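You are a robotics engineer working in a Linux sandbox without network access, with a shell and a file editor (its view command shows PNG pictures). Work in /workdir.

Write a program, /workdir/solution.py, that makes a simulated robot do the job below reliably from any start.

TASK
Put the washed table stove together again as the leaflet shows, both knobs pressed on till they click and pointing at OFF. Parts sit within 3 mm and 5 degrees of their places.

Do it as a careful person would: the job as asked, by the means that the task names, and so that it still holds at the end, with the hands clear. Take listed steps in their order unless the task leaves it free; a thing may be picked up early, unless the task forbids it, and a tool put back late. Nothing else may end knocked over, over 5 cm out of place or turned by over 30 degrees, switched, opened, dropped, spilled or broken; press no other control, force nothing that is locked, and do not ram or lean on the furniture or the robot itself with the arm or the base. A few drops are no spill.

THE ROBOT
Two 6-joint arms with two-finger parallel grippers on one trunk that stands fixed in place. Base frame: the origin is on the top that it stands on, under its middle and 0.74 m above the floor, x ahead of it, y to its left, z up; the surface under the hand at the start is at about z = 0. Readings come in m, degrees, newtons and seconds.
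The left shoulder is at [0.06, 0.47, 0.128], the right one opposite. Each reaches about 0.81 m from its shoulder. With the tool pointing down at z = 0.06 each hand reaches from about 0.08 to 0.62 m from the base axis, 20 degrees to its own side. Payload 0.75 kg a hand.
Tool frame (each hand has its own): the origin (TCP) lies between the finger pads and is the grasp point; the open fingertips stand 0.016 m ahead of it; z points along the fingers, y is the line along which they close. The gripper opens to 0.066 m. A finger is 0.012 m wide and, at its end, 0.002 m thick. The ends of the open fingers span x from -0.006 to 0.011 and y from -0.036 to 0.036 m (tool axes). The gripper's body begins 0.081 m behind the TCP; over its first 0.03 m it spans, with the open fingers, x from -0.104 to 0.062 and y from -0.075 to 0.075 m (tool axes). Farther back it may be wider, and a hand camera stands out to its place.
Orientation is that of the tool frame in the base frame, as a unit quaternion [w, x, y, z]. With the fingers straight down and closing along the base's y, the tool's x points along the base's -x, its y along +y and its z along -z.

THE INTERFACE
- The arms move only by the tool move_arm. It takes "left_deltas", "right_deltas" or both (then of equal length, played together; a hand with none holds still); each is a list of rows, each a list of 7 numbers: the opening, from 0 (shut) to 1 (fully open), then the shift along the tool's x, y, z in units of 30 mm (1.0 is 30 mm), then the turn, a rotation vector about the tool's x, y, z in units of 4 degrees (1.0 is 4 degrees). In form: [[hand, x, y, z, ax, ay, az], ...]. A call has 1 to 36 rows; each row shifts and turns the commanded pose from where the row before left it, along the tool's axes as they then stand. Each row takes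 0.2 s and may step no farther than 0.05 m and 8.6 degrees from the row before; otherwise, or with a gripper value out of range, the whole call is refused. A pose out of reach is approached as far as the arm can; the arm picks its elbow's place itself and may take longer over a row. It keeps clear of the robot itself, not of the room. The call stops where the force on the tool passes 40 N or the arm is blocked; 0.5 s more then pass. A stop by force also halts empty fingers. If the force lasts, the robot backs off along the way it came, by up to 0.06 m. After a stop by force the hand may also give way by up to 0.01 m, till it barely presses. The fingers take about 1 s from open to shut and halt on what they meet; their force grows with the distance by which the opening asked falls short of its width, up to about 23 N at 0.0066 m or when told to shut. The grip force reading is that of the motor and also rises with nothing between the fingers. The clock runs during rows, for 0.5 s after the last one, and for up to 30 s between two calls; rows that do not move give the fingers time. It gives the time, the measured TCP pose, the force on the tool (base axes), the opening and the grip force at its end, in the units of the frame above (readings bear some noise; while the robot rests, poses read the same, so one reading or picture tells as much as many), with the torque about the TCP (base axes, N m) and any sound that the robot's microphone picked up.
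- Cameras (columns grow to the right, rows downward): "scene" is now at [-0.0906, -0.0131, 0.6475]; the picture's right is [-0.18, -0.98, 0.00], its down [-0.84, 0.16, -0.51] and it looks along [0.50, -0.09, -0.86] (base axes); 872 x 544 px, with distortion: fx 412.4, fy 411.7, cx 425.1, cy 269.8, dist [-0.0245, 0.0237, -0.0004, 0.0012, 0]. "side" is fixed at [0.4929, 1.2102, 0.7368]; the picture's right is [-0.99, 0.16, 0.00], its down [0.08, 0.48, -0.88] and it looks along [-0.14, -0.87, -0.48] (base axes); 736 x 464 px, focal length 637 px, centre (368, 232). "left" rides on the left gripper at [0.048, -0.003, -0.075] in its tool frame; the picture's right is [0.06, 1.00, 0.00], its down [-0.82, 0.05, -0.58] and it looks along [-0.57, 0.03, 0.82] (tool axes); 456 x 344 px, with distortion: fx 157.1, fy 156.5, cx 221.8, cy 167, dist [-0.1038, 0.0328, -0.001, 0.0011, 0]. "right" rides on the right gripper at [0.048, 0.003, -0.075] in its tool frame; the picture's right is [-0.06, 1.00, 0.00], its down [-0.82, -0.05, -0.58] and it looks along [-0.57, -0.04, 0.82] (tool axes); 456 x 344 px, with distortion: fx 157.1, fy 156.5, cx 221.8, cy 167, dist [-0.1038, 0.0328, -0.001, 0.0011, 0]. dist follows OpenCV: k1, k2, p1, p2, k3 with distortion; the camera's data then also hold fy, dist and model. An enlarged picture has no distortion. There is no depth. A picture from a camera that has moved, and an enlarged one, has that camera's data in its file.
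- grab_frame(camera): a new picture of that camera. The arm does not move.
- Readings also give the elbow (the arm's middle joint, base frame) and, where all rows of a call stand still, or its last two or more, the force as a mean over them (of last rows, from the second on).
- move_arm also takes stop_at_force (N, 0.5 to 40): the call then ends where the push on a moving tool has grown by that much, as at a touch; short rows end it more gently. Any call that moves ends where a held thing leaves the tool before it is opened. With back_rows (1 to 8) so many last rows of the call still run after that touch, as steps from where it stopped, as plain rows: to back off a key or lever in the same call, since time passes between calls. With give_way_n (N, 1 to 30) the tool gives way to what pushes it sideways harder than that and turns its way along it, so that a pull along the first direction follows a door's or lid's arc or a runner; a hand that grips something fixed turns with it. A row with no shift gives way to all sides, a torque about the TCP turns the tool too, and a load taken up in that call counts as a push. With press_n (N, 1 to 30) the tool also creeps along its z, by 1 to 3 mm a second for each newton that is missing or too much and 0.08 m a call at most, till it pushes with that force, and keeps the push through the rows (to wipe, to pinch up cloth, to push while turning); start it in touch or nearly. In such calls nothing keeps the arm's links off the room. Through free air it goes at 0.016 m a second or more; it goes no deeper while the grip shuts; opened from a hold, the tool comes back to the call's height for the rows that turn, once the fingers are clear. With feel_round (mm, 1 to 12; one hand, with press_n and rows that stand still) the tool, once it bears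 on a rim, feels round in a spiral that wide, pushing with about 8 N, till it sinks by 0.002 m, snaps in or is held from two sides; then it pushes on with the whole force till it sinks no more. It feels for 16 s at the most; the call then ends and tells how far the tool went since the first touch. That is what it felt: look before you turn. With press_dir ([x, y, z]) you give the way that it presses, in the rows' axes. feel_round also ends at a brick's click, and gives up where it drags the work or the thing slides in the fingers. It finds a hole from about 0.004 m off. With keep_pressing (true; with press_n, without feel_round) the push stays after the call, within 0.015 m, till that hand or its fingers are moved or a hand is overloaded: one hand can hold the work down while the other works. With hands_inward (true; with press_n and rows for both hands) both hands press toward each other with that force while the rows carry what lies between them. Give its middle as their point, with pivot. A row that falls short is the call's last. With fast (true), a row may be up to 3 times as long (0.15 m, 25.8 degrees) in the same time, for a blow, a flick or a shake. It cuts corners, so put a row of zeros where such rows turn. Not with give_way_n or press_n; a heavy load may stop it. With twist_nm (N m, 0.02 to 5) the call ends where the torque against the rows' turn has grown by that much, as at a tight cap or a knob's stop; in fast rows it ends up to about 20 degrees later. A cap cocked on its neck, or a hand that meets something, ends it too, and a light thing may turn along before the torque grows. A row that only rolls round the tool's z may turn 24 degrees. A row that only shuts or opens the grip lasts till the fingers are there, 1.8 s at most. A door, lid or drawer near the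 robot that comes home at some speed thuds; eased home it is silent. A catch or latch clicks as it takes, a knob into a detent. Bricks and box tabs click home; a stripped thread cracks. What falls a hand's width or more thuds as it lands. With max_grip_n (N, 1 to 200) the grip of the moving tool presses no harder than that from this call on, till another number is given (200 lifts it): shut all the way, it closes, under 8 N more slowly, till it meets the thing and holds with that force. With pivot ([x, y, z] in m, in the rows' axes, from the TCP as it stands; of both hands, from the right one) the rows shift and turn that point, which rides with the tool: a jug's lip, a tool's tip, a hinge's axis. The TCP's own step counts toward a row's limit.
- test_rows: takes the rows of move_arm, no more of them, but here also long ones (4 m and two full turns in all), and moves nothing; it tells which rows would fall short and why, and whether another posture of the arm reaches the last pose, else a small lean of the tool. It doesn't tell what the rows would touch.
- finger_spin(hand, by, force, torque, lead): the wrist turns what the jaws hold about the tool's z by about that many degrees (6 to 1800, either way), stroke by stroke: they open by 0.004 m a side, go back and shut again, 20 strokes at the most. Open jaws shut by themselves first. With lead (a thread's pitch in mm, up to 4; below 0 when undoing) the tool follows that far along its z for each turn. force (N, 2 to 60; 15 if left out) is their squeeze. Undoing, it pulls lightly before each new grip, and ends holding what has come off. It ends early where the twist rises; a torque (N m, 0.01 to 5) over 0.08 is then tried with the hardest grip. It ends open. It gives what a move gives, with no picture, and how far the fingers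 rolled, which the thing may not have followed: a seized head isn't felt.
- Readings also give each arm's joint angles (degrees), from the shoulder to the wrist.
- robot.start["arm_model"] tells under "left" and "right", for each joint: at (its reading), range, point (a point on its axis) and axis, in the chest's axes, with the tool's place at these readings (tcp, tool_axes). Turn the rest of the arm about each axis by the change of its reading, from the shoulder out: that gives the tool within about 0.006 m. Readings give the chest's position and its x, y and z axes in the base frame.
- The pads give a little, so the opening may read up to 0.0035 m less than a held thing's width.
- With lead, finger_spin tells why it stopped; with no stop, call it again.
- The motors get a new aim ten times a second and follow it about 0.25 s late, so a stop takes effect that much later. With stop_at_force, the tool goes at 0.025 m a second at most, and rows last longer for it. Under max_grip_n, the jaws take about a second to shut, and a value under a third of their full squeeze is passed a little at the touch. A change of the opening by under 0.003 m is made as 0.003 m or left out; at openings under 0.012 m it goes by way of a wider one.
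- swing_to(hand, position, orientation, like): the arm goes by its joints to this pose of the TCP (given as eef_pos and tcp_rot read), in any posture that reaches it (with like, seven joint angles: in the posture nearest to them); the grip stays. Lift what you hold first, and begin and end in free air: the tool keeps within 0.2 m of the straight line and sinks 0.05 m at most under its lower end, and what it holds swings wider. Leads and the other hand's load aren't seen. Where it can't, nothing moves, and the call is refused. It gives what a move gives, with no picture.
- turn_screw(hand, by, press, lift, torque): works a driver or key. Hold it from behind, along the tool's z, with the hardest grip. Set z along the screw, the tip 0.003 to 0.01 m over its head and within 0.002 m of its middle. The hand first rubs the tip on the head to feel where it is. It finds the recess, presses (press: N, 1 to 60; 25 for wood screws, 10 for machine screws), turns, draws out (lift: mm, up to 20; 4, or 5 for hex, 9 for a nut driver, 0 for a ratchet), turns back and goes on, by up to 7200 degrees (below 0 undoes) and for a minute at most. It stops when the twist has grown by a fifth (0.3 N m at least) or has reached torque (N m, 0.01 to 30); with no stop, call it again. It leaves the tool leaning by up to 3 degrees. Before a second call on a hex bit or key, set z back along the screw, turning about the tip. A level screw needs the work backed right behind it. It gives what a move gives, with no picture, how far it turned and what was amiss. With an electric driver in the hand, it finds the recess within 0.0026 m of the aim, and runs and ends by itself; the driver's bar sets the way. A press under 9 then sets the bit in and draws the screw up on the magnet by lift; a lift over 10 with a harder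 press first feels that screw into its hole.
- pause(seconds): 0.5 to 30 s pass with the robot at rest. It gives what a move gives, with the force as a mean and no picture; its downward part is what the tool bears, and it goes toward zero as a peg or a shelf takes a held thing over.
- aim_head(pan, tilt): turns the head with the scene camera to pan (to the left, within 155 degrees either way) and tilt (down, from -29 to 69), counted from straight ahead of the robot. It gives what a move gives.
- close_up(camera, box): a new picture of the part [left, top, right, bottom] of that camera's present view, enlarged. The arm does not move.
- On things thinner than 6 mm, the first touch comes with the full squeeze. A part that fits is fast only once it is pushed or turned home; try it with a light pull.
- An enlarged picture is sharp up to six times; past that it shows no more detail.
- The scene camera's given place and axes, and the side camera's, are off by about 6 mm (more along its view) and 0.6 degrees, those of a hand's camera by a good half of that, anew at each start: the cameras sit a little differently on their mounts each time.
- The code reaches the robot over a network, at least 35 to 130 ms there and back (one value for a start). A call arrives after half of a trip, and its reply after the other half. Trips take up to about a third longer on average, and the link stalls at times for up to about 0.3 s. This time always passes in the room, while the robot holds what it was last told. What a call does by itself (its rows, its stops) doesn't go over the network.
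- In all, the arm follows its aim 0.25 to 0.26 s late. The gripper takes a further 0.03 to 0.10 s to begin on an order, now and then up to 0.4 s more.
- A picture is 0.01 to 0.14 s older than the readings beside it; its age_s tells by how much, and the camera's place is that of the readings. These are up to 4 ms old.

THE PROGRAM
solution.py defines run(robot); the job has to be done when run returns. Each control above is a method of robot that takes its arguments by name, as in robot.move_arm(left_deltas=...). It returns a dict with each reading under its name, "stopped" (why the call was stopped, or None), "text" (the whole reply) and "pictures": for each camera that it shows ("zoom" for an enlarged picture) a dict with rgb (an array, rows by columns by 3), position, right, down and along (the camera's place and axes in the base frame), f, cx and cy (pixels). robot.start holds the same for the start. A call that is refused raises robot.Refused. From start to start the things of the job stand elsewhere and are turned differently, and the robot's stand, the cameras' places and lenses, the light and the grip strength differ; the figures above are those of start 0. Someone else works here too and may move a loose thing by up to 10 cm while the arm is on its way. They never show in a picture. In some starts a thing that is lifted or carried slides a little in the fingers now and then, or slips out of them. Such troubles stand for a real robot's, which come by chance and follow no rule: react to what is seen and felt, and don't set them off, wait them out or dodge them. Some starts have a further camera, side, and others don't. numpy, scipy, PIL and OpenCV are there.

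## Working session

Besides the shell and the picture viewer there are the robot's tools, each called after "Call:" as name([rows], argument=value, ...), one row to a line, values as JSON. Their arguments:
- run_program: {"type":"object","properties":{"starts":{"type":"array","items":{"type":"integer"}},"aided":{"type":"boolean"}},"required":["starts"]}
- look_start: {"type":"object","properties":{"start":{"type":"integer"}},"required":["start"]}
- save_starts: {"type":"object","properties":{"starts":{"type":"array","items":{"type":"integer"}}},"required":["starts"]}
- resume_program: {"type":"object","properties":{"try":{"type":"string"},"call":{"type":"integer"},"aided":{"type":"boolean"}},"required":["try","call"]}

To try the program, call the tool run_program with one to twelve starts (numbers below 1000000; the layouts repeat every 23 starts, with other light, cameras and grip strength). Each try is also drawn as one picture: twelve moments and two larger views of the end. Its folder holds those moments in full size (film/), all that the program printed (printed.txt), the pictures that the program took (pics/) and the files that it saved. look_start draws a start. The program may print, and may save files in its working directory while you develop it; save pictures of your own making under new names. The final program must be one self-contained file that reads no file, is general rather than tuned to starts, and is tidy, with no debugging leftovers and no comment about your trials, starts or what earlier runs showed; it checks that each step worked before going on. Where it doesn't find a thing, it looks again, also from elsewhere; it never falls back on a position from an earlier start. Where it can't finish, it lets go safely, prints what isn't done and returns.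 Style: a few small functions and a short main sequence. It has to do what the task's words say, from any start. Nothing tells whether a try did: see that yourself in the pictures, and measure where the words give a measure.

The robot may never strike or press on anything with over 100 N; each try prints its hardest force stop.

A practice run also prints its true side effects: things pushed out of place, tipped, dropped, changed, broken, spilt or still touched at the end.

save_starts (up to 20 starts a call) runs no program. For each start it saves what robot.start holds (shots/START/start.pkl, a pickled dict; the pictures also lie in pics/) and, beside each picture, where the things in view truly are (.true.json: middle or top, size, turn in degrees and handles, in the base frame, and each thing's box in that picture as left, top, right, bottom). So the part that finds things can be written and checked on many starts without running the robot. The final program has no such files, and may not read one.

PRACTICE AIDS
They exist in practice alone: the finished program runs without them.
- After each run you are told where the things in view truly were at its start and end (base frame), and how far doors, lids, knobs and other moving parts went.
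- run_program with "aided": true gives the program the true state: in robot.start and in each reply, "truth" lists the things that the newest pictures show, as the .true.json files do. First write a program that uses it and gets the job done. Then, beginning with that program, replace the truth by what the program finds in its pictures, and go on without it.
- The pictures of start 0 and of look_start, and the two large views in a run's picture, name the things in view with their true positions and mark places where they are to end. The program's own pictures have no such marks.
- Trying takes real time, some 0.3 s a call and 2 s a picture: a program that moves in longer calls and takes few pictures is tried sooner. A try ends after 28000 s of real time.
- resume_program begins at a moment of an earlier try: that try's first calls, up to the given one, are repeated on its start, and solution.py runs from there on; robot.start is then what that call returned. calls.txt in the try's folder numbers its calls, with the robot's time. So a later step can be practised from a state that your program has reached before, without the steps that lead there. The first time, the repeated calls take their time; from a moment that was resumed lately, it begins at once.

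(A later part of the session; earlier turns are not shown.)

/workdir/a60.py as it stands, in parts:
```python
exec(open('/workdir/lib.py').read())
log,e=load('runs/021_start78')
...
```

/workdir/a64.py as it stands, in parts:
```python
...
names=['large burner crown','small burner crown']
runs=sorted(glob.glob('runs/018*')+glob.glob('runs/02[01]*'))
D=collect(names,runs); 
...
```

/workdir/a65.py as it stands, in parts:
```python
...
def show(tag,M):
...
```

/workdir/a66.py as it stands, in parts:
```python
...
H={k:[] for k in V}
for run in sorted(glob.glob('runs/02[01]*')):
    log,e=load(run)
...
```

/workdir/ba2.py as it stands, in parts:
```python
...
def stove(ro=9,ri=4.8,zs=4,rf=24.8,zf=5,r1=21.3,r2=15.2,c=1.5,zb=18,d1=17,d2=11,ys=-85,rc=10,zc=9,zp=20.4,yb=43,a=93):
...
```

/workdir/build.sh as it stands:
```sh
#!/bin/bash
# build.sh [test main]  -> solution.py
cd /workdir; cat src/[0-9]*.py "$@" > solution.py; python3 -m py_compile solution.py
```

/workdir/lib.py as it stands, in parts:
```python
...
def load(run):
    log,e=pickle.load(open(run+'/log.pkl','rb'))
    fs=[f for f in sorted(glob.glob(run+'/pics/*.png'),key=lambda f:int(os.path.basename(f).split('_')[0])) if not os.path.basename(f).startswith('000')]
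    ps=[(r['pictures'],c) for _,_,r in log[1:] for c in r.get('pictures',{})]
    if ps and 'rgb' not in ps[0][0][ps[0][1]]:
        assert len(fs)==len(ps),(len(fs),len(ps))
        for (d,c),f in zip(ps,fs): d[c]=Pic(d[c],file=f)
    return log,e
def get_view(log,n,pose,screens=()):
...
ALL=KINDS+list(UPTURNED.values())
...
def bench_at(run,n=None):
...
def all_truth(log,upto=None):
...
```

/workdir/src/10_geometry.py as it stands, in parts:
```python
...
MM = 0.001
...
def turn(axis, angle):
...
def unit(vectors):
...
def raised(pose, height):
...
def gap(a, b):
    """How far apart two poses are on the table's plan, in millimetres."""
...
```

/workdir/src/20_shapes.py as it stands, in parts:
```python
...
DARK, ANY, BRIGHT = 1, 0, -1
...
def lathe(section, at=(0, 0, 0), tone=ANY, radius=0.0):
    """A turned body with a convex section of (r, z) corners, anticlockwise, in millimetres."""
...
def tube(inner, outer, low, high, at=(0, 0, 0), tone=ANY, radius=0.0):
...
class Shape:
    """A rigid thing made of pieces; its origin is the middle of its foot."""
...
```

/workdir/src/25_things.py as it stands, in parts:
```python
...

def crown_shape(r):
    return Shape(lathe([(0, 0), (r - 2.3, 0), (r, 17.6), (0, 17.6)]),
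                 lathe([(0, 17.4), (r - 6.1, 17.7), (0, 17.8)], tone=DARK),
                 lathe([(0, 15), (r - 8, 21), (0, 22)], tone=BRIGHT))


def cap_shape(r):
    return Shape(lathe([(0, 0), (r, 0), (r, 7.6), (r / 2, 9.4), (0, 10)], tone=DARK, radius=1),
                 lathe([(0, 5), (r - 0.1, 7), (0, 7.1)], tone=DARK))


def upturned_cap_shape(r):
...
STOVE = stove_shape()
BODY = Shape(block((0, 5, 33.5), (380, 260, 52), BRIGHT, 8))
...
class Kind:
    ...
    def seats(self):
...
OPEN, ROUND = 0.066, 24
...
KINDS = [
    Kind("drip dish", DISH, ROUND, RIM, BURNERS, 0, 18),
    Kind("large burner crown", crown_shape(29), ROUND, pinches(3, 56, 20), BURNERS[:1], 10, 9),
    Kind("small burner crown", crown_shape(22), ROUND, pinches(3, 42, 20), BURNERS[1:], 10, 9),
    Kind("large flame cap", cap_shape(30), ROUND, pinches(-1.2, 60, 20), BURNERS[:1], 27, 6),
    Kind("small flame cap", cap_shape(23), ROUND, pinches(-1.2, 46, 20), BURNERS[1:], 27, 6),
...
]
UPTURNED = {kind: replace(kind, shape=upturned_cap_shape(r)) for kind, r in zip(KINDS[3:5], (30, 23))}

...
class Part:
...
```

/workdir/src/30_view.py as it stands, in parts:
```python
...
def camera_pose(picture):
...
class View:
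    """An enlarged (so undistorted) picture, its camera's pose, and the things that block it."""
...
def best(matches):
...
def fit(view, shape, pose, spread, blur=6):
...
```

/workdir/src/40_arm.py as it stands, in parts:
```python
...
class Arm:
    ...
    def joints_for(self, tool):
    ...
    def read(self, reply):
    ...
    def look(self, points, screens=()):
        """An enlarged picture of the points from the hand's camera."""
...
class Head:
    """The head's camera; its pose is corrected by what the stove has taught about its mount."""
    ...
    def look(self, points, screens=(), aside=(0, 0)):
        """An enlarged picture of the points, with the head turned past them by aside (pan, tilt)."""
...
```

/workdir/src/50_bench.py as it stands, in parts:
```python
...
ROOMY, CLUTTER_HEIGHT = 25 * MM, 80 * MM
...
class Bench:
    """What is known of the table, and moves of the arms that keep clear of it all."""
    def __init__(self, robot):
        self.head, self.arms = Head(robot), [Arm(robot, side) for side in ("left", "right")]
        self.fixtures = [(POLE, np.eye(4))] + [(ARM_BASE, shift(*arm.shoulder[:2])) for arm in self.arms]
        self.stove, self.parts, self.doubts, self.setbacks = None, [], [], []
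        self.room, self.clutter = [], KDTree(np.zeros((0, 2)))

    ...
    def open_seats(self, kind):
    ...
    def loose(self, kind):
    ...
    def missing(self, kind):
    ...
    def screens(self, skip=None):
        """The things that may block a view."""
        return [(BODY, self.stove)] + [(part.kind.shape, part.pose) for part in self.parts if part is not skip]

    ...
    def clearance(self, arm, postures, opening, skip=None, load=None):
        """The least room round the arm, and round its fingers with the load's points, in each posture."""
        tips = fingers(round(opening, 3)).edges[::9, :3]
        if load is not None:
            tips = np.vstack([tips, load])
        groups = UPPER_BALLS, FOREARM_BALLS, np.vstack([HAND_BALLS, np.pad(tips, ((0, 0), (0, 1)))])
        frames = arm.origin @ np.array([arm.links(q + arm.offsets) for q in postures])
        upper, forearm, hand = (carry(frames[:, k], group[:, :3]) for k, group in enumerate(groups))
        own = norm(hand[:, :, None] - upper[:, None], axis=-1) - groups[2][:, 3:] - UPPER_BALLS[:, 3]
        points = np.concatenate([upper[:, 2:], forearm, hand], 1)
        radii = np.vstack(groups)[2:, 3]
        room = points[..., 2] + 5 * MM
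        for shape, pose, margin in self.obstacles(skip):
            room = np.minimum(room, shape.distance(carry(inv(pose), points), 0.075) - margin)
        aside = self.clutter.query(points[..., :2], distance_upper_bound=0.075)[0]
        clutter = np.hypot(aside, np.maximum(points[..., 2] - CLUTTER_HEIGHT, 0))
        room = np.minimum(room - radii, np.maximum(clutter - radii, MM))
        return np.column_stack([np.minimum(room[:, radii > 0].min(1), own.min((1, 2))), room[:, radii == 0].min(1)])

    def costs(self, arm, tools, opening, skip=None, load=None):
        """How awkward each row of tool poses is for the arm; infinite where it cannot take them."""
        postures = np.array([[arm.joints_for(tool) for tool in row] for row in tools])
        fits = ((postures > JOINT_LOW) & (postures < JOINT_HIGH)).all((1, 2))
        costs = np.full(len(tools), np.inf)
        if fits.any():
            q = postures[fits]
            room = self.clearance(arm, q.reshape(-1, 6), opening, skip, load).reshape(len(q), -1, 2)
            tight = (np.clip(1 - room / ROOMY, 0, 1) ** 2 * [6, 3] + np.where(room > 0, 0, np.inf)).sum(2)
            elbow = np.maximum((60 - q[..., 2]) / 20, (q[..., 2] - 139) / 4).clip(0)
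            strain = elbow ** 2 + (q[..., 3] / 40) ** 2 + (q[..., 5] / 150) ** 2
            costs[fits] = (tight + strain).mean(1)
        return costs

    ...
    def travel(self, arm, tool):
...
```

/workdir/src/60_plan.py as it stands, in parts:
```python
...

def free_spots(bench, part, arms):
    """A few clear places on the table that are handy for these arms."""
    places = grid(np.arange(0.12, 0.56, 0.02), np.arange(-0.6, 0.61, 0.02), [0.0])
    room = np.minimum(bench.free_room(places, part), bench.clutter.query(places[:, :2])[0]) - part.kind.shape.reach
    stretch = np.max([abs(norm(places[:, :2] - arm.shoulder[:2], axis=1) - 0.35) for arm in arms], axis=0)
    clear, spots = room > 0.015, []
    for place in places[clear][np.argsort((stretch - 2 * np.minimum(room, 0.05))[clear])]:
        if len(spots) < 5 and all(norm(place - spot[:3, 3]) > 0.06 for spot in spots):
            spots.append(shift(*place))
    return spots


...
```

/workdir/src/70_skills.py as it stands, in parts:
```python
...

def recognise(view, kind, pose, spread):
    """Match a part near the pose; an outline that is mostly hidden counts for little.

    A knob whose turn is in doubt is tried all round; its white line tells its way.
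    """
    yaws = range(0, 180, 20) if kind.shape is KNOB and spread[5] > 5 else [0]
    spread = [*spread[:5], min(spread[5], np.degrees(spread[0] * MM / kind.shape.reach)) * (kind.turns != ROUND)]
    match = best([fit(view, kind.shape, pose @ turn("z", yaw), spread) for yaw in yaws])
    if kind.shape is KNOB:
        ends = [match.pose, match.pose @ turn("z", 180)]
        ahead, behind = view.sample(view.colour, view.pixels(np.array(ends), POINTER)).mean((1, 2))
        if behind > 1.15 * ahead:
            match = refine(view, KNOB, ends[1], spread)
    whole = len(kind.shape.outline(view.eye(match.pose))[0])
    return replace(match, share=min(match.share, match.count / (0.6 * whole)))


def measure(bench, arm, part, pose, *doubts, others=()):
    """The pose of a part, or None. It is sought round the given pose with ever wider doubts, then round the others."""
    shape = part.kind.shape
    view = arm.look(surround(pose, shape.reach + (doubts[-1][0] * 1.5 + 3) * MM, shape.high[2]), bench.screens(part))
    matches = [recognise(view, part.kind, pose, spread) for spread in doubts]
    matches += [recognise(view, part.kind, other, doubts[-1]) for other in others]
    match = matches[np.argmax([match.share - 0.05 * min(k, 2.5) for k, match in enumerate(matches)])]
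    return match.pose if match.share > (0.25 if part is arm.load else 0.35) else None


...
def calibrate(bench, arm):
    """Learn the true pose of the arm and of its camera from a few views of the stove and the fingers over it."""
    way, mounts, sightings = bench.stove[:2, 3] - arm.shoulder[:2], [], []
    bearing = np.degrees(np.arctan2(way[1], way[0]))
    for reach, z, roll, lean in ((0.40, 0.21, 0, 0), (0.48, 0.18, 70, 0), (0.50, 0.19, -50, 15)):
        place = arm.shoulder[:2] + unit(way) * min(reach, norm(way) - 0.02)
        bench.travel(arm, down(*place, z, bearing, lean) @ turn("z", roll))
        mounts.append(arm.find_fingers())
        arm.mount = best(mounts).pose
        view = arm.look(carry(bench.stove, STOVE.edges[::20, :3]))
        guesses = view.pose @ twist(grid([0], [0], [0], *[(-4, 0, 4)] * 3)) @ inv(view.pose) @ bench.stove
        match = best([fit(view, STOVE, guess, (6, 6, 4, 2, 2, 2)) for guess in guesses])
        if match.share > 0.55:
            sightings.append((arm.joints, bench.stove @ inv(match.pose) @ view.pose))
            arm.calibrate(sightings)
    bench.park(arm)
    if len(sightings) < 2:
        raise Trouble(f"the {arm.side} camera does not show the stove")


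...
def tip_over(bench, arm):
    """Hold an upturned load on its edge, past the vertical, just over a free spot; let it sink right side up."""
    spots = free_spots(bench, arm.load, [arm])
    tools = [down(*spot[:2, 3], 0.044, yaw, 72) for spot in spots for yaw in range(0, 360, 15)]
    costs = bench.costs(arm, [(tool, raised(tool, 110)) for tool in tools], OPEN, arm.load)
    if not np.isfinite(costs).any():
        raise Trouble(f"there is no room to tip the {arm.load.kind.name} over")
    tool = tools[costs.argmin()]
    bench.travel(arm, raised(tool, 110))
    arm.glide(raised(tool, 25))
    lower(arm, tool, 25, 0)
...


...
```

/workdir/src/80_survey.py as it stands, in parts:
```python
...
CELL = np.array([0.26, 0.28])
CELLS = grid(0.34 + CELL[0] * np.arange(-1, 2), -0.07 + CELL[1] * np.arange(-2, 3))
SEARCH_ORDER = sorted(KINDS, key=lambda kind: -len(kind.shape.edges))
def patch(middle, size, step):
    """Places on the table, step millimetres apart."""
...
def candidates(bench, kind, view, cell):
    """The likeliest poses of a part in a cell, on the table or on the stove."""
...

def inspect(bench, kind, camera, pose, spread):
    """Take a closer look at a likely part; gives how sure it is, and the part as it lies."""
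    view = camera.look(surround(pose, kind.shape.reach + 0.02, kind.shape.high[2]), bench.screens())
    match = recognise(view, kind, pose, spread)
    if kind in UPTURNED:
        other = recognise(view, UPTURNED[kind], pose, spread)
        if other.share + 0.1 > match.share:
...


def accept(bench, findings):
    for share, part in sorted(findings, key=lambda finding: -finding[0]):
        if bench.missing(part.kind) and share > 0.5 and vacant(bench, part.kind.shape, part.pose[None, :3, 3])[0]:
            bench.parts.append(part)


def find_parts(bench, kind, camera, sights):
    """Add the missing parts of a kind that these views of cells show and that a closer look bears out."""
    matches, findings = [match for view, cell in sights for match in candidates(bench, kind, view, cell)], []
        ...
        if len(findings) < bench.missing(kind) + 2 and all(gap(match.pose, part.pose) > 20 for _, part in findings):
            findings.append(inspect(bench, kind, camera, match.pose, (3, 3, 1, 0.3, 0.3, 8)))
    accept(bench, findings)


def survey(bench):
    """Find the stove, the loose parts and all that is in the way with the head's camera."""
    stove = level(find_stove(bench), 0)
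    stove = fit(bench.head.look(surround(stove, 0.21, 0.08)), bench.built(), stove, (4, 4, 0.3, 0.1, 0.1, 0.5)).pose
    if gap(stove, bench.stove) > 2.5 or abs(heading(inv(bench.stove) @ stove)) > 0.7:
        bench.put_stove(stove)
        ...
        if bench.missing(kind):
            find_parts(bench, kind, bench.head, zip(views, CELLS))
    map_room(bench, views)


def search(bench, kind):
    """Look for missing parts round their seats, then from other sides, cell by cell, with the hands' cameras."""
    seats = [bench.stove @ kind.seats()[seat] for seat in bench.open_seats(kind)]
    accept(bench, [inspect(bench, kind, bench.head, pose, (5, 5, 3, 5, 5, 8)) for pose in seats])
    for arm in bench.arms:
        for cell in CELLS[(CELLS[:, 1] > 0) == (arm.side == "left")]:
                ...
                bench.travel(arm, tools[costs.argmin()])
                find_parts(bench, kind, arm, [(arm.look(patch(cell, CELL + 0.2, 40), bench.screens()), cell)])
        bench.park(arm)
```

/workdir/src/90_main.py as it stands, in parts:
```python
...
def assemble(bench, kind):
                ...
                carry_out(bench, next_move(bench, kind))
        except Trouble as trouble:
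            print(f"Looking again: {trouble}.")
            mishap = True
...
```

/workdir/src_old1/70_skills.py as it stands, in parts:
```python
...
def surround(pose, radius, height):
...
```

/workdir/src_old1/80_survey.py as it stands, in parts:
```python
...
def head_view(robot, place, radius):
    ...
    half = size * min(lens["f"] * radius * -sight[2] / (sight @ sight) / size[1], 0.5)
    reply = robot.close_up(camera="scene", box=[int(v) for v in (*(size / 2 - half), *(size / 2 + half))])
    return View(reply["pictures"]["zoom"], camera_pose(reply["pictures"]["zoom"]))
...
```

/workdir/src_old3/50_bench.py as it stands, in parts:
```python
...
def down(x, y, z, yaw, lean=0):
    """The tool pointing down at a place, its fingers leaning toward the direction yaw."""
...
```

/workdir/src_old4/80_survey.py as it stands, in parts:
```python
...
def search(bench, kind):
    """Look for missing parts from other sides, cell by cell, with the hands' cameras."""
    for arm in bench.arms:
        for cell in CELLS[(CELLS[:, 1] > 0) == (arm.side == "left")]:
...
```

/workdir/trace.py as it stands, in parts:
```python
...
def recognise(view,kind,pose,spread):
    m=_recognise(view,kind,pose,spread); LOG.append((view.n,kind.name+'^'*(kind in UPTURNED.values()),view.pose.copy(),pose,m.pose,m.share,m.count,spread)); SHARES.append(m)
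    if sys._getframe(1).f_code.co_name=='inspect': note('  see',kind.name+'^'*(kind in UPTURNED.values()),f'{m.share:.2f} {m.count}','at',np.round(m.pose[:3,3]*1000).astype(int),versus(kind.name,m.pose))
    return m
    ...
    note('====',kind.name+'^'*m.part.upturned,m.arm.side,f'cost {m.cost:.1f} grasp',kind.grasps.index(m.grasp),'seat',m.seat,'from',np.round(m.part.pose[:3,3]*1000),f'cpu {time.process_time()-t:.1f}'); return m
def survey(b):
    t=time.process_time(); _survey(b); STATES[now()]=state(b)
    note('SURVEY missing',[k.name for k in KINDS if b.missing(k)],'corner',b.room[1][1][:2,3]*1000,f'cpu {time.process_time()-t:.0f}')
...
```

```bash
cd /workdir && python3 - <<'E'
def sub(f,a,b):
    s=open(f).read(); assert a in s,(f,a); open(f,'w').write(s.replace(a,b))
sub('src/20_shapes.py','''    return Shape(lathe([(0, 0), (r - 2.3, 0), (r, 17.6), (0, 17.6)]),
                 lathe([(0, 17.4), (r - 6.1, 17.7), (0, 17.8)], tone=DARK),
                 lathe([(0, 15), (r - 8, 21), (0, 22)], tone=BRIGHT))''','''    return Shape(tube(0, r - 3, 0.5, 10), tube(0, r, 8, 16.9), tube(0, r - 9.2, 18.7, 21.5),
                 lathe([(0, 16.7), (r - 6.1, 17), (0, 17.1)], tone=DARK))''') if 'crown_shape' in open('src/20_shapes.py').read() else sub('src/25_things.py','''    return Shape(lathe([(0, 0), (r - 2.3, 0), (r, 17.6), (0, 17.6)]),
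                 lathe([(0, 17.4), (r - 6.1, 17.7), (0, 17.8)], tone=DARK),
                 lathe([(0, 15), (r - 8, 21), (0, 22)], tone=BRIGHT))''','''    return Shape(tube(0, r - 3, 0.5, 10), tube(0, r, 8, 16.9), tube(0, r - 9.2, 18.7, 21.5),
                 lathe([(0, 16.7), (r - 6.1, 17), (0, 17.1)], tone=DARK))''')
f='src/25_things.py'
sub(f,'''def cap_shape(r):
    return Shape(lathe([(0, 0), (r, 0), (r, 7.6), (r / 2, 9.4), (0, 10)], tone=DARK, radius=1),
                 lathe([(0, 5), (r - 0.1, 7), (0, 7.1)], tone=DARK))''','''def cap_shape(r, tone=DARK):
    return Shape(lathe([(0, 0), (r, 0), (r, 7.6), (r / 2, 9.4), (0, 10)], tone=tone, radius=1),
                 lathe([(0, 5), (r - 0.1, 7), (0, 7.1)], tone=tone))''')
sub(f,'''UPTURNED = {kind: replace(kind, shape=upturned_cap_shape(r)) for kind, r in zip(KINDS[3:5], (30, 23))}''','''CAPS = list(zip(KINDS[3:5], (30, 23)))
UPTURNED = {kind: replace(kind, shape=upturned_cap_shape(r)) for kind, r in CAPS}
# From close by, a cap's gloss may be lighter than what lies behind it.
GLOSSY = {kind: replace(kind, shape=cap_shape(r, ANY)) for kind, r in CAPS}''')
f='src/70_skills.py'
sub(f,'''    match = best([fit(view, kind.shape, pose @ turn("z", yaw), spread) for yaw in yaws])''','''    match = best([fit(view, kind.shape, pose @ turn("z", yaw), spread, blur) for yaw in yaws for blur in (6, 2)])''')
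sub(f,'''    shape = part.kind.shape
    view = arm.look(surround(pose, shape.reach + (doubts[-1][0] * 1.5 + 3) * MM, shape.high[2]), bench.screens(part))
    matches = [recognise(view, part.kind, pose, spread) for spread in doubts]
    matches += [recognise(view, part.kind, other, doubts[-1]) for other in others]''','''    kind, margin = GLOSSY.get(part.kind, part.kind), (1.5 * doubts[-1][0] + 3) * MM
    view = arm.look(surround(pose, kind.shape.reach + margin, kind.shape.high[2]), bench.screens(part))
    matches = [recognise(view, kind, pose, spread) for spread in doubts]
    matches += [recognise(view, kind, other, doubts[-1]) for other in others]''')
f='src/50_bench.py'
sub(f,'''        return [(BODY, self.stove)] + [(part.kind.shape, part.pose) for part in self.parts if part is not skip]''','''        parts = [(part.kind.shape, part.pose) for part in self.parts if part is not skip]
        return [(BODY, self.stove), (STOVE, self.stove)] + parts''')
sub(f,'''        """The least room round the arm, and round its fingers with the load's points, in each posture."""''','''        """For each posture the least room round the arm, round its fingers and load, and toward the clutter."""''')
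sub(f,'''        clutter = np.hypot(aside, np.maximum(points[..., 2] - CLUTTER_HEIGHT, 0))
        room = np.minimum(room - radii, np.maximum(clutter - radii, MM))
        return np.column_stack([np.minimum(room[:, radii > 0].min(1), own.min((1, 2))), room[:, radii == 0].min(1)])''','''        clutter = np.hypot(aside.clip(0, 1), np.maximum(points[..., 2] - CLUTTER_HEIGHT, 0)) - radii
        body = np.minimum((room - radii)[:, radii > 0].min(1), own.min((1, 2)))
        return np.column_stack([body, room[:, radii == 0].min(1), clutter.min(1)])''')
sub(f,'''.reshape(len(q), -1, 2)
            tight = (np.clip(1 - room / ROOMY, 0, 1) ** 2 * [6, 3] + np.where(room > 0, 0, np.inf)).sum(2)''','''.reshape(len(q), -1, 3)
            tight = np.maximum(1 - room / ROOMY, 0) ** 2 @ [6, 3, 3] + np.where(room[..., :2].min(2) > 0, 0, np.inf)''')
E
cat > a67.py <<'E'
exec(open('/workdir/lib.py').read())
import collections,time
print([k.name for k in SEARCH_ORDER])
S=collections.defaultdict(list); t0=time.time()
for run in sorted(glob.glob('runs/018*')+glob.glob('runs/02[01]*'),reverse=True):
    log,e=load(run); ks=sorted(e['states']); done=set()
    for f in e['fits']:
        n=f[0]
        if log[n][1].get('camera')!='scene' or n<ks[0] or n in done or f[1]=='stove': continue
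        done.add(n); k=min([k for k in ks if k>=n],default=None)
        if k is None: continue
        st=e['states'][k]; b=Bench.__new__(Bench); b.stove=st['stove']; b.parts=[Part(ALL[i],p,s) for i,p,s in st['parts'] if s is not None]
        v=None; T=log[n][2].get('truth') or []
        for kind in KINDS:
            for si,seat in enumerate(kind.seats()):
                pose=b.stove@seat
                if gap(pose,f[3])>40: continue
                me=[p for p in b.parts if p.kind is kind and p.seat==si]
                later=[p for p in b.parts if KINDS.index(p.kind)>KINDS.index(kind) and gap(p.pose,pose)<5]
                earlier=[q for q in KINDS[:KINDS.index(kind)] for sj,s in enumerate(q.seats()) if gap(s,seat)<5 and not any(p.kind is q and p.seat==sj for p in b.parts)]
                if later or earlier: continue
                there=any(t['name']==kind.name and norm(t['centre'][:2]-pose[:2,3])<0.01 for t in T)
                if len(S[kind.name,there])>=12: continue
                v=get_view(log,n,f[2],b.screens(me[0] if me else None))
                S[kind.name,there].append([round(recognise(v,kind,pose,sp).share,2) for sp in ((1.5,1.5,1,.5,.5,2),(5,5,3,5,5,8))])
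    if time.time()-t0>480: break
for k in sorted(S): print(k,np.array(S[k]).T.round(2).tolist())
E
timeout 575 python3 a67.py
```

```text
['pan stand', 'drip dish', 'large burner crown', 'stove knob', 'small burner crown', 'large flame cap', 'small flame cap', 'knob bezel']
('drip dish', False) [[0.06, 0.07, 0.07, 0.07, 0.07, 0.06, 0.07, 0.07, 0.06, 0.09, 0.09, 0.06], [0.07, 0.1, 0.11, 0.11, 0.07, 0.06, 0.09, 0.1, 0.06, 0.11, 0.11, 0.07]]
('drip dish', True) [[0.68, 0.69, 0.7, 0.71, 0.72, 0.72, 0.72, 0.72, 0.7, 0.72, 0.71, 0.73], [0.68, 0.68, 0.71, 0.71, 0.72, 0.71, 0.72, 0.72, 0.7, 0.72, 0.71, 0.73]]
('large burner crown', False) [[0.19, 0.22, 0.14, 0.15, 0.16], [0.28, 0.25, 0.23, 0.25, 0.24]]
('large burner crown', True) [[0.69, 0.72, 0.71, 0.73, 0.73, 0.72, 0.7, 0.28, 0.29, 0.29, 0.28, 0.3], [0.69, 0.71, 0.51, 0.74, 0.75, 0.73, 0.71, 0.28, 0.31, 0.31, 0.31, 0.29]]
('large flame cap', False) [[0.22, 0.2, 0.16, 0.36, 0.17, 0.13, 0.15, 0.34, 0.21, 0.22, 0.24, 0.34], [0.38, 0.41, 0.44, 0.35, 0.38, 0.41, 0.41, 0.39, 0.34, 0.38, 0.36, 0.28]]
('large flame cap', True) [[0.73, 0.77, 0.75, 0.78, 0.77], [0.64, 0.63, 0.64, 0.63, 0.66]]
('pan stand', False) [[0.05, 0.03], [0.08, 0.07]]
('pan stand', True) [[0.72], [0.72]]
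('small burner crown', False) [[0.23, 0.25, 0.3, 0.29, 0.36, 0.37, 0.38, 0.37, 0.3, 0.3, 0.26, 0.29], [0.4, 0.44, 0.44, 0.37, 0.43, 0.38, 0.42, 0.42, 0.44, 0.46, 0.36, 0.38]]
('small burner crown', True) [[0.67, 0.71, 0.7, 0.71, 0.69, 0.71, 0.69, 0.71, 0.68, 0.66, 0.74, 0.75], [0.66, 0.71, 0.71, 0.72, 0.69, 0.7, 0.7, 0.71, 0.69, 0.67, 0.75, 0.75]]
('small flame cap', False) [[0.34, 0.33, 0.33, 0.24, 0.28, 0.34, 0.38, 0.38, 0.33, 0.35, 0.29, 0.26], [0.45, 0.43, 0.44, 0.48, 0.5, 0.38, 0.43, 0.46, 0.46, 0.5, 0.4, 0.4]]
('small flame cap', True) [[0.78, 0.82], [0.86, 0.86]]
```

```bash
cd /workdir && python3 - <<'E'
def sub(f,a,b):
    s=open(f).read(); assert a in s,(f,a); open(f,'w').write(s.replace(a,b))
f='src/70_skills.py'
sub(f,'''def measure(bench, arm, part, pose, *doubts, others=()):
    """The pose of a part, or None. It is sought round the given pose with ever wider doubts, then round the others."""
''','''def likeliest(view, kind, pose, doubts, others=()):
    """Seek a part round the pose with ever wider doubts, then round the others; a later match must be clearly better."""
    matches = [recognise(view, kind, pose, spread) for spread in doubts]
    matches += [recognise(view, kind, other, doubts[-1]) for other in others]
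    return best([replace(match, share=match.share - 0.05 * min(k, 2.5)) for k, match in enumerate(matches)])


def measure(bench, arm, part, pose, *doubts, others=()):
    """The pose of a part as the hand's camera shows it, or None."""
''')
sub(f,'''    matches = [recognise(view, kind, pose, spread) for spread in doubts]
    matches += [recognise(view, kind, other, doubts[-1]) for other in others]
    match = matches[np.argmax([match.share - 0.05 * min(k, 2.5) for k, match in enumerate(matches)])]
''','''    match = likeliest(view, kind, pose, doubts, others)
''')
f='src/80_survey.py'
sub(f,'def inspect(bench, kind, camera, pose, spread):','def inspect(bench, kind, camera, pose, *doubts):')
sub(f,'''    match = recognise(view, kind, pose, spread)
    if kind in UPTURNED:
        other = recognise(view, UPTURNED[kind], pose, spread)''','''    match = likeliest(view, kind, pose, doubts)
    if kind in UPTURNED:
        other = likeliest(view, UPTURNED[kind], pose, doubts)''')
sub(f,'''def accept(bench, findings):
''','''def accept(bench, findings):
    """Take the surest findings for the parts that are missing."""
''')
sub(f,'''    """Add the missing parts of a kind that these views of cells show and that a closer look bears out."""''','''    """Inspect the likeliest parts of a kind that these views of cells show."""''')
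sub(f,'''(3, 3, 1, 0.3, 0.3, 8)))
    accept(bench, findings)
''','''(3, 3, 1, 0.3, 0.3, 8)))
    return findings


def inspect_seats(bench, kind):
    """A part that was let go or lost over its seat may lie on it, straight or askew."""
    seats = [bench.stove @ kind.seats()[seat] for seat in bench.open_seats(kind)]
    return [inspect(bench, kind, bench.head, pose, (1.5, 1.5, 1, 0.5, 0.5, 2), (5, 5, 3, 5, 5, 8)) for pose in seats]
''')
sub(f,'def survey(bench):','def survey(bench, due=None):')
sub(f,'''            find_parts(bench, kind, bench.head, zip(views, CELLS))
''','''            findings = find_parts(bench, kind, bench.head, zip(views, CELLS))
            accept(bench, findings + inspect_seats(bench, kind) if kind is due else findings)
''')
sub(f,'''    """Look for missing parts round their seats, then from other sides, cell by cell, with the hands' cameras."""
    seats = [bench.stove @ kind.seats()[seat] for seat in bench.open_seats(kind)]
    accept(bench, [inspect(bench, kind, bench.head, pose, (5, 5, 3, 5, 5, 8)) for pose in seats])
''','''    """Look for missing parts from other sides, cell by cell, with the hands' cameras."""
''')
sub(f,'''                find_parts(bench, kind, arm, [(arm.look(patch(cell, CELL + 0.2, 40), bench.screens()), cell)])''','''                view = arm.look(patch(cell, CELL + 0.2, 40), bench.screens())
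                accept(bench, find_parts(bench, kind, arm, [(view, cell)]))''')
sub('src/90_main.py','''                survey(bench)
            mishap''','''                survey(bench, kind)
            mishap''')
f='trace.py'
sub(f,"def survey(b):\n    t=time.process_time(); _survey(b)","def survey(b,*a):\n    t=time.process_time(); _survey(b,*a)")
sub(f,"sys._getframe(1).f_code.co_name=='inspect'","'inspect' in [sys._getframe(k).f_code.co_name for k in (2,3)]")
E
cat > a68.py <<'E'
exec(open('/workdir/lib.py').read())
import time
t0=time.time()
for run in sorted(glob.glob('runs/018*')+glob.glob('runs/02[01]*'),reverse=True):
    log,e=load(run); ks=sorted(e['states']); b,_,_=bench_at(run,ks[0]); b.parts=[]
    first=min(f[0] for f in e['fits'] if f[1]=='pan stand')
    ns=[n for n in range(first-1) if log[n][0]=='close_up'][-15:]
    views=[View(p,camera_pose(p)@b.head.mount,b.screens()) for p in [log[n][2]['pictures']['zoom'] for n in ns]]
    T=all_truth(log,ks[0]); out=[]
    for kind in KINDS[1:3]:
        M=sorted([m for v,c in zip(views,CELLS) for m in candidates(b,kind,v,c)],key=lambda m:-m.share)
        t=[t for t in T if t['name']==kind.name][0]
        ok=[norm(m.pose[:2,3]-t['centre'][:2])<0.008 for m in M]
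        out.append((ok.index(True) if any(ok) else None,round(max([m.share for m,o in zip(M,ok) if o],default=0),2),round(max([m.share for m,o in zip(M,ok) if not o],default=0),2)))
    print(run[5:],out,flush=True)
    if time.time()-t0>500: break
E
timeout 575 python3 a68.py
```

```text
021_start78 [(0, 0.75, 0.44), (0, 0.75, 0.53)]
021_start77 [(0, 0.75, 0.42), (0, 0.78, 0.47)]
021_start76 [(0, 0.86, 0.55), (0, 0.81, 0.48)]
021_start75 [(0, 0.82, 0.61), (0, 0.81, 0.58)]
021_start74 [(0, 0.76, 0.53), (0, 0.85, 0.63)]
021_start73 [(0, 0.84, 0.46), (0, 0.74, 0.49)]
020_start72 [(0, 0.8, 0.43), (0, 0.79, 0.47)]
020_start71 [(0, 0.75, 0.45), (0, 0.83, 0.5)]
020_start70 [(0, 0.77, 0.47), (0, 0.85, 0.49)]
020_start69 [(0, 0.82, 0.59), (0, 0.71, 0.61)]
020_start65 [(0, 0.8, 0.52), (0, 0.77, 0.64)]
020_start64 [(0, 0.77, 0.42), (0, 0.77, 0.49)]
020_start63 [(0, 0.77, 0.46), (0, 0.81, 0.6)]
020_start62 [(0, 0.85, 0.61), (0, 0.78, 0.6)]
020_start61 [(0, 0.78, 0.42), (0, 0.74, 0.52)]
020_start60 [(0, 0.74, 0.6), (0, 0.79, 0.56)]
020_start59 [(0, 0.76, 0.45), (0, 0.78, 0.48)]
020_start58 [(0, 0.78, 0.46), (0, 0.75, 0.55)]
018_start51 [(0, 0.74, 0.63), (0, 0.8, 0.57)]
018_start50 [(0, 0.84, 0.44), (0, 0.75, 0.48)]
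018_start49 [(0, 0.82, 0.44), (0, 0.79, 0.48)]
018_start48 [(0, 0.74, 0.42), (0, 0.82, 0.52)]
018_start47 [(0, 0.77, 0.41), (0, 0.81, 0.49)]
018_start46 [(0, 0.81, 0.54), (0, 0.71, 0.53)]
018_start39 [(0, 0.81, 0.59), (0, 0.81, 0.54)]
018_start38 [(0, 0.75, 0.43), (0, 0.77, 0.49)]
018_start37 [(0, 0.73, 0.6), (0, 0.84, 0.53)]
018_start36 [(0, 0.75, 0.47), (0, 0.77, 0.52)]
018_start35 [(0, 0.78, 0.51), (0, 0.74, 0.62)]
018_start34 [(0, 0.78, 0.44), (0, 0.77, 0.49)]
```

```bash
cd /workdir && cat a44.py; python3 - <<'E'
import glob,pickle
n=0
for f in sorted(glob.glob('/workdir/runs/01[5-9]*/log.pkl')+glob.glob('/workdir/runs/02*/log.pkl')):
    log,e=pickle.load(open(f,'rb'))
    for i,(name,k,r) in enumerate(log):
        if 'refused' in r: print(f[14:26],i,name,r['refused'][:150])
        if r.get('stopped') and 'left the' in r['stopped'] or r.get('stopped') and 'force' not in r['stopped']:
            side='left' if 'left_deltas' in k else 'right'; tr=[t for t in e['track'] if t['n']==i]
            st=e['states'][max(s for s in e['states'] if s<=i)]['stove']
            import numpy as np
            p=np.linalg.inv(st)@np.r_[r[side+'_eef_pos'],1]
            print(f[14:26],i,tr and tr[0]['load'],(p[:3]*1000).round().tolist(),'OVER' if abs(p[0])<.2 and abs(p[1])<.14 else '',r['stopped'][:60])
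E
```

```text
exec(open('/workdir/lib.py').read())
for run in sorted(glob.glob('runs/01[4-9]*')+glob.glob('runs/02*')):
    if not os.path.exists(run+'/log.pkl'): continue
    log,e=pickle.load(open(run+'/log.pkl','rb'))
    for n,(name,k,r) in enumerate(log):
        if r.get('stopped') and 'left the tool' in r['stopped']:
            side='left' if 'left hand' in r['stopped'] else 'right'
            T=[t for t in e['track'] if t['n']==n][0]
            after=[t for t in all_truth(log[n+1:n+70]) if t['name']==T['load']]
            print(run[5:],n,T['load'],'rows',len(k[side+'_deltas']),r['stopped'][11:17],'from',np.round(np.array(log[n-1][2].get(side+'_eef_pos',log[n-2][2].get(side+'_eef_pos')))*1000),'to',np.round(np.array(r[side+'_eef_pos'])*1000),[(np.round(np.array(t['centre'])*1000).astype(int).tolist(),t['tilt']) for t in after][:3])
015_start31/ 132 drip dish [249.0, 134.0, 57.0]  stopped in row 7 (left hand): the held thing left the tool; 
016_start35/ 355 large flame cap [-188.0, -250.0, 148.0]  stopped in row 9 (left hand): the held thing left the tool; 
016_start36/ 254 large flame cap [-471.0, 183.0, 46.0]  stopped in row 6 (left hand): the held thing left the tool; 
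016_start38/ 284 small flame cap [464.0, 97.0, 123.0]  stopped in row 6 (right hand): the held thing left the tool;
016_start39/ 358 large flame cap [-430.0, 0.0, 48.0]  stopped in row 4 (left hand): the held thing left the tool; 
018_start34/ 304 large burner crown [30.0, -458.0, 49.0]  stopped in row 6 (left hand): the held thing left the tool; 
018_start34/ 565 pan stand [-149.0, 292.0, 132.0]  stopped in row 5 (right hand): the held thing left the tool;
018_start37/ 138 drip dish [21.0, -201.0, 130.0]  stopped in row 8 (right hand): the held thing left the tool;
018_start37/ 249 drip dish [86.0, -230.0, 61.0]  stopped in row 6 (left hand): the held thing left the tool; 
018_start37/ 358 drip dish [-19.0, 468.0, 56.0]  stopped in row 7 (right hand): the held thing left the tool;
018_start49/ 136 drip dish [265.0, -68.0, 113.0]  stopped in row 5 (right hand): the held thing left the tool;
019_start56/ 170 small burner crown [-23.0, -238.0, 128.0]  stopped in row 7 (left hand): the held thing left the tool; 
020_start60/ 350 small burner crown [-35.0, 382.0, 126.0]  stopped in row 7 (right hand): the held thing left the tool;
020_start65/ 425 pan stand [157.0, 251.0, 75.0]  stopped in row 6 (left hand): the held thing left the tool; 
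```

```bash
cd /workdir && python3 - <<'E'
def sub(f,a,b):
    s=open(f).read(); assert a in s,(f,a); open(f,'w').write(s.replace(a,b))
f='src/70_skills.py'
sub(f,'''    for reach, z, roll, lean in ((0.40, 0.21, 0, 0), (0.48, 0.18, 70, 0), (0.50, 0.19, -50, 15)):
        place = arm.shoulder[:2] + unit(way) * min(reach, norm(way) - 0.02)
        bench.travel(arm, down(*place, z, bearing, lean) @ turn("z", roll))
''','''    for reach, z, roll, lean in VIEWPOINTS:
        place = arm.shoulder[:2] + unit(way) * min(reach, norm(way) - 0.02)
        tool = down(*place, z, bearing, lean) @ turn("z", roll)
        if len(sightings) == 3 or bench.costs(arm, [[tool]], OPEN)[0] == np.inf:
            continue
        bench.travel(arm, tool)
''')
sub(f,'''def recognise(view''','''VIEWPOINTS = (0.40, 0.21, 0, 0), (0.48, 0.18, 70, 0), (0.50, 0.19, -50, 15), (0.44, 0.23, 35, 10), (0.36, 0.22, -30, 0)


def recognise(view''')
sub('src/90_main.py','except Trouble as trouble:\n            print(f"Looking','except (Trouble, bench.robot.Refused) as trouble:\n            print(f"Looking')
sub('src/50_bench.py','        self.head, self.arms = Head(robot)','        self.robot = robot\n        self.head, self.arms = Head(robot)')
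E
cat > a69.py <<'E'
exec(open('/workdir/lib.py').read())
for run in sorted(glob.glob('runs/01[68]*')+glob.glob('runs/02[01]*')):
    log,e=pickle.load(open(run+'/log.pkl','rb')); ks=sorted(e['states']); b,_,_=bench_at(run,ks[0]); out=[]
    for arm in b.arms:
        way=b.stove[:2,3]-arm.shoulder[:2]; bearing=np.degrees(np.arctan2(way[1],way[0]))
        out.append([round(float(b.costs(arm,[[down(*(arm.shoulder[:2]+unit(way)*min(r,norm(way)-0.02)),z,bearing,lean)@turn('z',roll)]],OPEN)[0]),1) for r,z,roll,lean in VIEWPOINTS])
    if np.max(out)>2: print(run[5:],out)
print('ok')
E
timeout 500 python3 a69.py; timeout 300 python3 a59.py | head -4
```

```text
ok
020_start58 ['l7 c3.9 seat 0 | tip 3.7 n22 tilt 110 low 12 t0.6', 'r7 c3.1 seat 0 | tip 4.1 n3 tilt 110 low 19 t0.6']
020_start59 ['l7 c7.2 seat 0 | tip 3.8 n19 tilt 110 low 12 t0.6', 'r7 c2.7 seat 0 | tip 3.2 n11 tilt 110 low 19 t0.5']
020_start60 ['l7 c6.2 seat 0 | tip 3.2 n20 tilt 110 low 12 t0.6', 'r7 c4.4 seat 0 | tip 4.2 n4 tilt 110 low 19 t0.6']
020_start61 ['l7 c4.5 seat 0 | tip 4.1 n34 tilt 110 low 12 t0.6', 'r7 c4.5 seat 0 | tip 4.8 n2 tilt 110 low 19 t0.6']Traceback (most recent call last):
  File "/workdir/a59.py", line 18, in <module>
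    print(run[5:],out,flush=True)
    ~~~~~^^^^^^^^^^^^^^^^^^^^^^^^
BrokenPipeError: [Errno 32] Broken pipe
Exception ignored on flushing sys.stdout:
BrokenPipeError: [Errno 32] Broken pipe
```

```bash
cd /workdir && python3 - <<'E'
def sub(f,a,b):
    s=open(f).read(); assert a in s,(f,a); open(f,'w').write(s.replace(a,b))
sub('src/60_plan.py','def free_spots(bench, part, arms):','def free_spots(bench, part, arms, most=5):')
sub('src/60_plan.py','len(spots) < 5 and','len(spots) < most and')
sub('src/70_skills.py','spots = free_spots(bench, arm.load, [arm])','spots = free_spots(bench, arm.load, [arm], 15)')
E
cat > a70.py <<'E'
exec(open('/workdir/lib.py').read())
for run,n,side,kind in (('021_start78',465,0,3),('021_start75',230,1,4),('021_start73',252,1,4),('021_start74',252,1,4),('021_start76',248,1,4),('021_start73',494,0,3)):
    b,log,e=bench_at('runs/'+run,n); arm=b.arms[side]; p=b.loose(KINDS[kind])[0]
    spots=free_spots(b,p,[arm],15)
    tools=[down(*spot[:2,3],0.044,yaw,72) for spot in spots for yaw in range(0,360,15)]
    costs=b.costs(arm,[(tool,raised(tool,110)) for tool in tools],OPEN,p)
    t=tools[costs.argmin()]; print(run,costs.min(),np.isfinite(costs).sum(),t[:3,3]*1000,t[:3,2]*100,b.clearance(arm,[arm.joints_for(t)],OPEN,p)*1000)
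    if n==465: print(b.clutter.query([[.419,.555],[.44,.57],[.40,.54]])[0]*1000)
E
python3 a70.py && ./build.sh rec.py trace.py
```

```text
021_start78 2.7951979636816975 91 [ 180.0  280.0   44.0] [-91.9 -24.6 -30.9] [[  12.4   36.3  958.0]]
[ 1.0  0.0  0.0]
021_start75 3.5586447689503498 16 [ 200.0 -600.0   44.0] [-91.9 -24.6 -30.9] [[   9.1    8.8  958.0]]
021_start73 3.61893963065039 25 [ 480.0 -580.0   44.0] [-47.6 -82.4 -30.9] [[  12.4   19.3  958.0]]
021_start74 2.5430318775581244 23 [ 240.0 -600.0   44.0] [-91.9 -24.6 -30.9] [[  12.4   25.1  958.0]]
021_start76 2.4865231111688306 27 [ 220.0 -600.0   44.0] [-91.9 -24.6 -30.9] [[  12.4   30.1  958.0]]
021_start73 2.56200961262826 83 [ 120.0  260.0   44.0] [ 67.2  67.2 -30.9] [[  12.4   36.3  958.0]]
```

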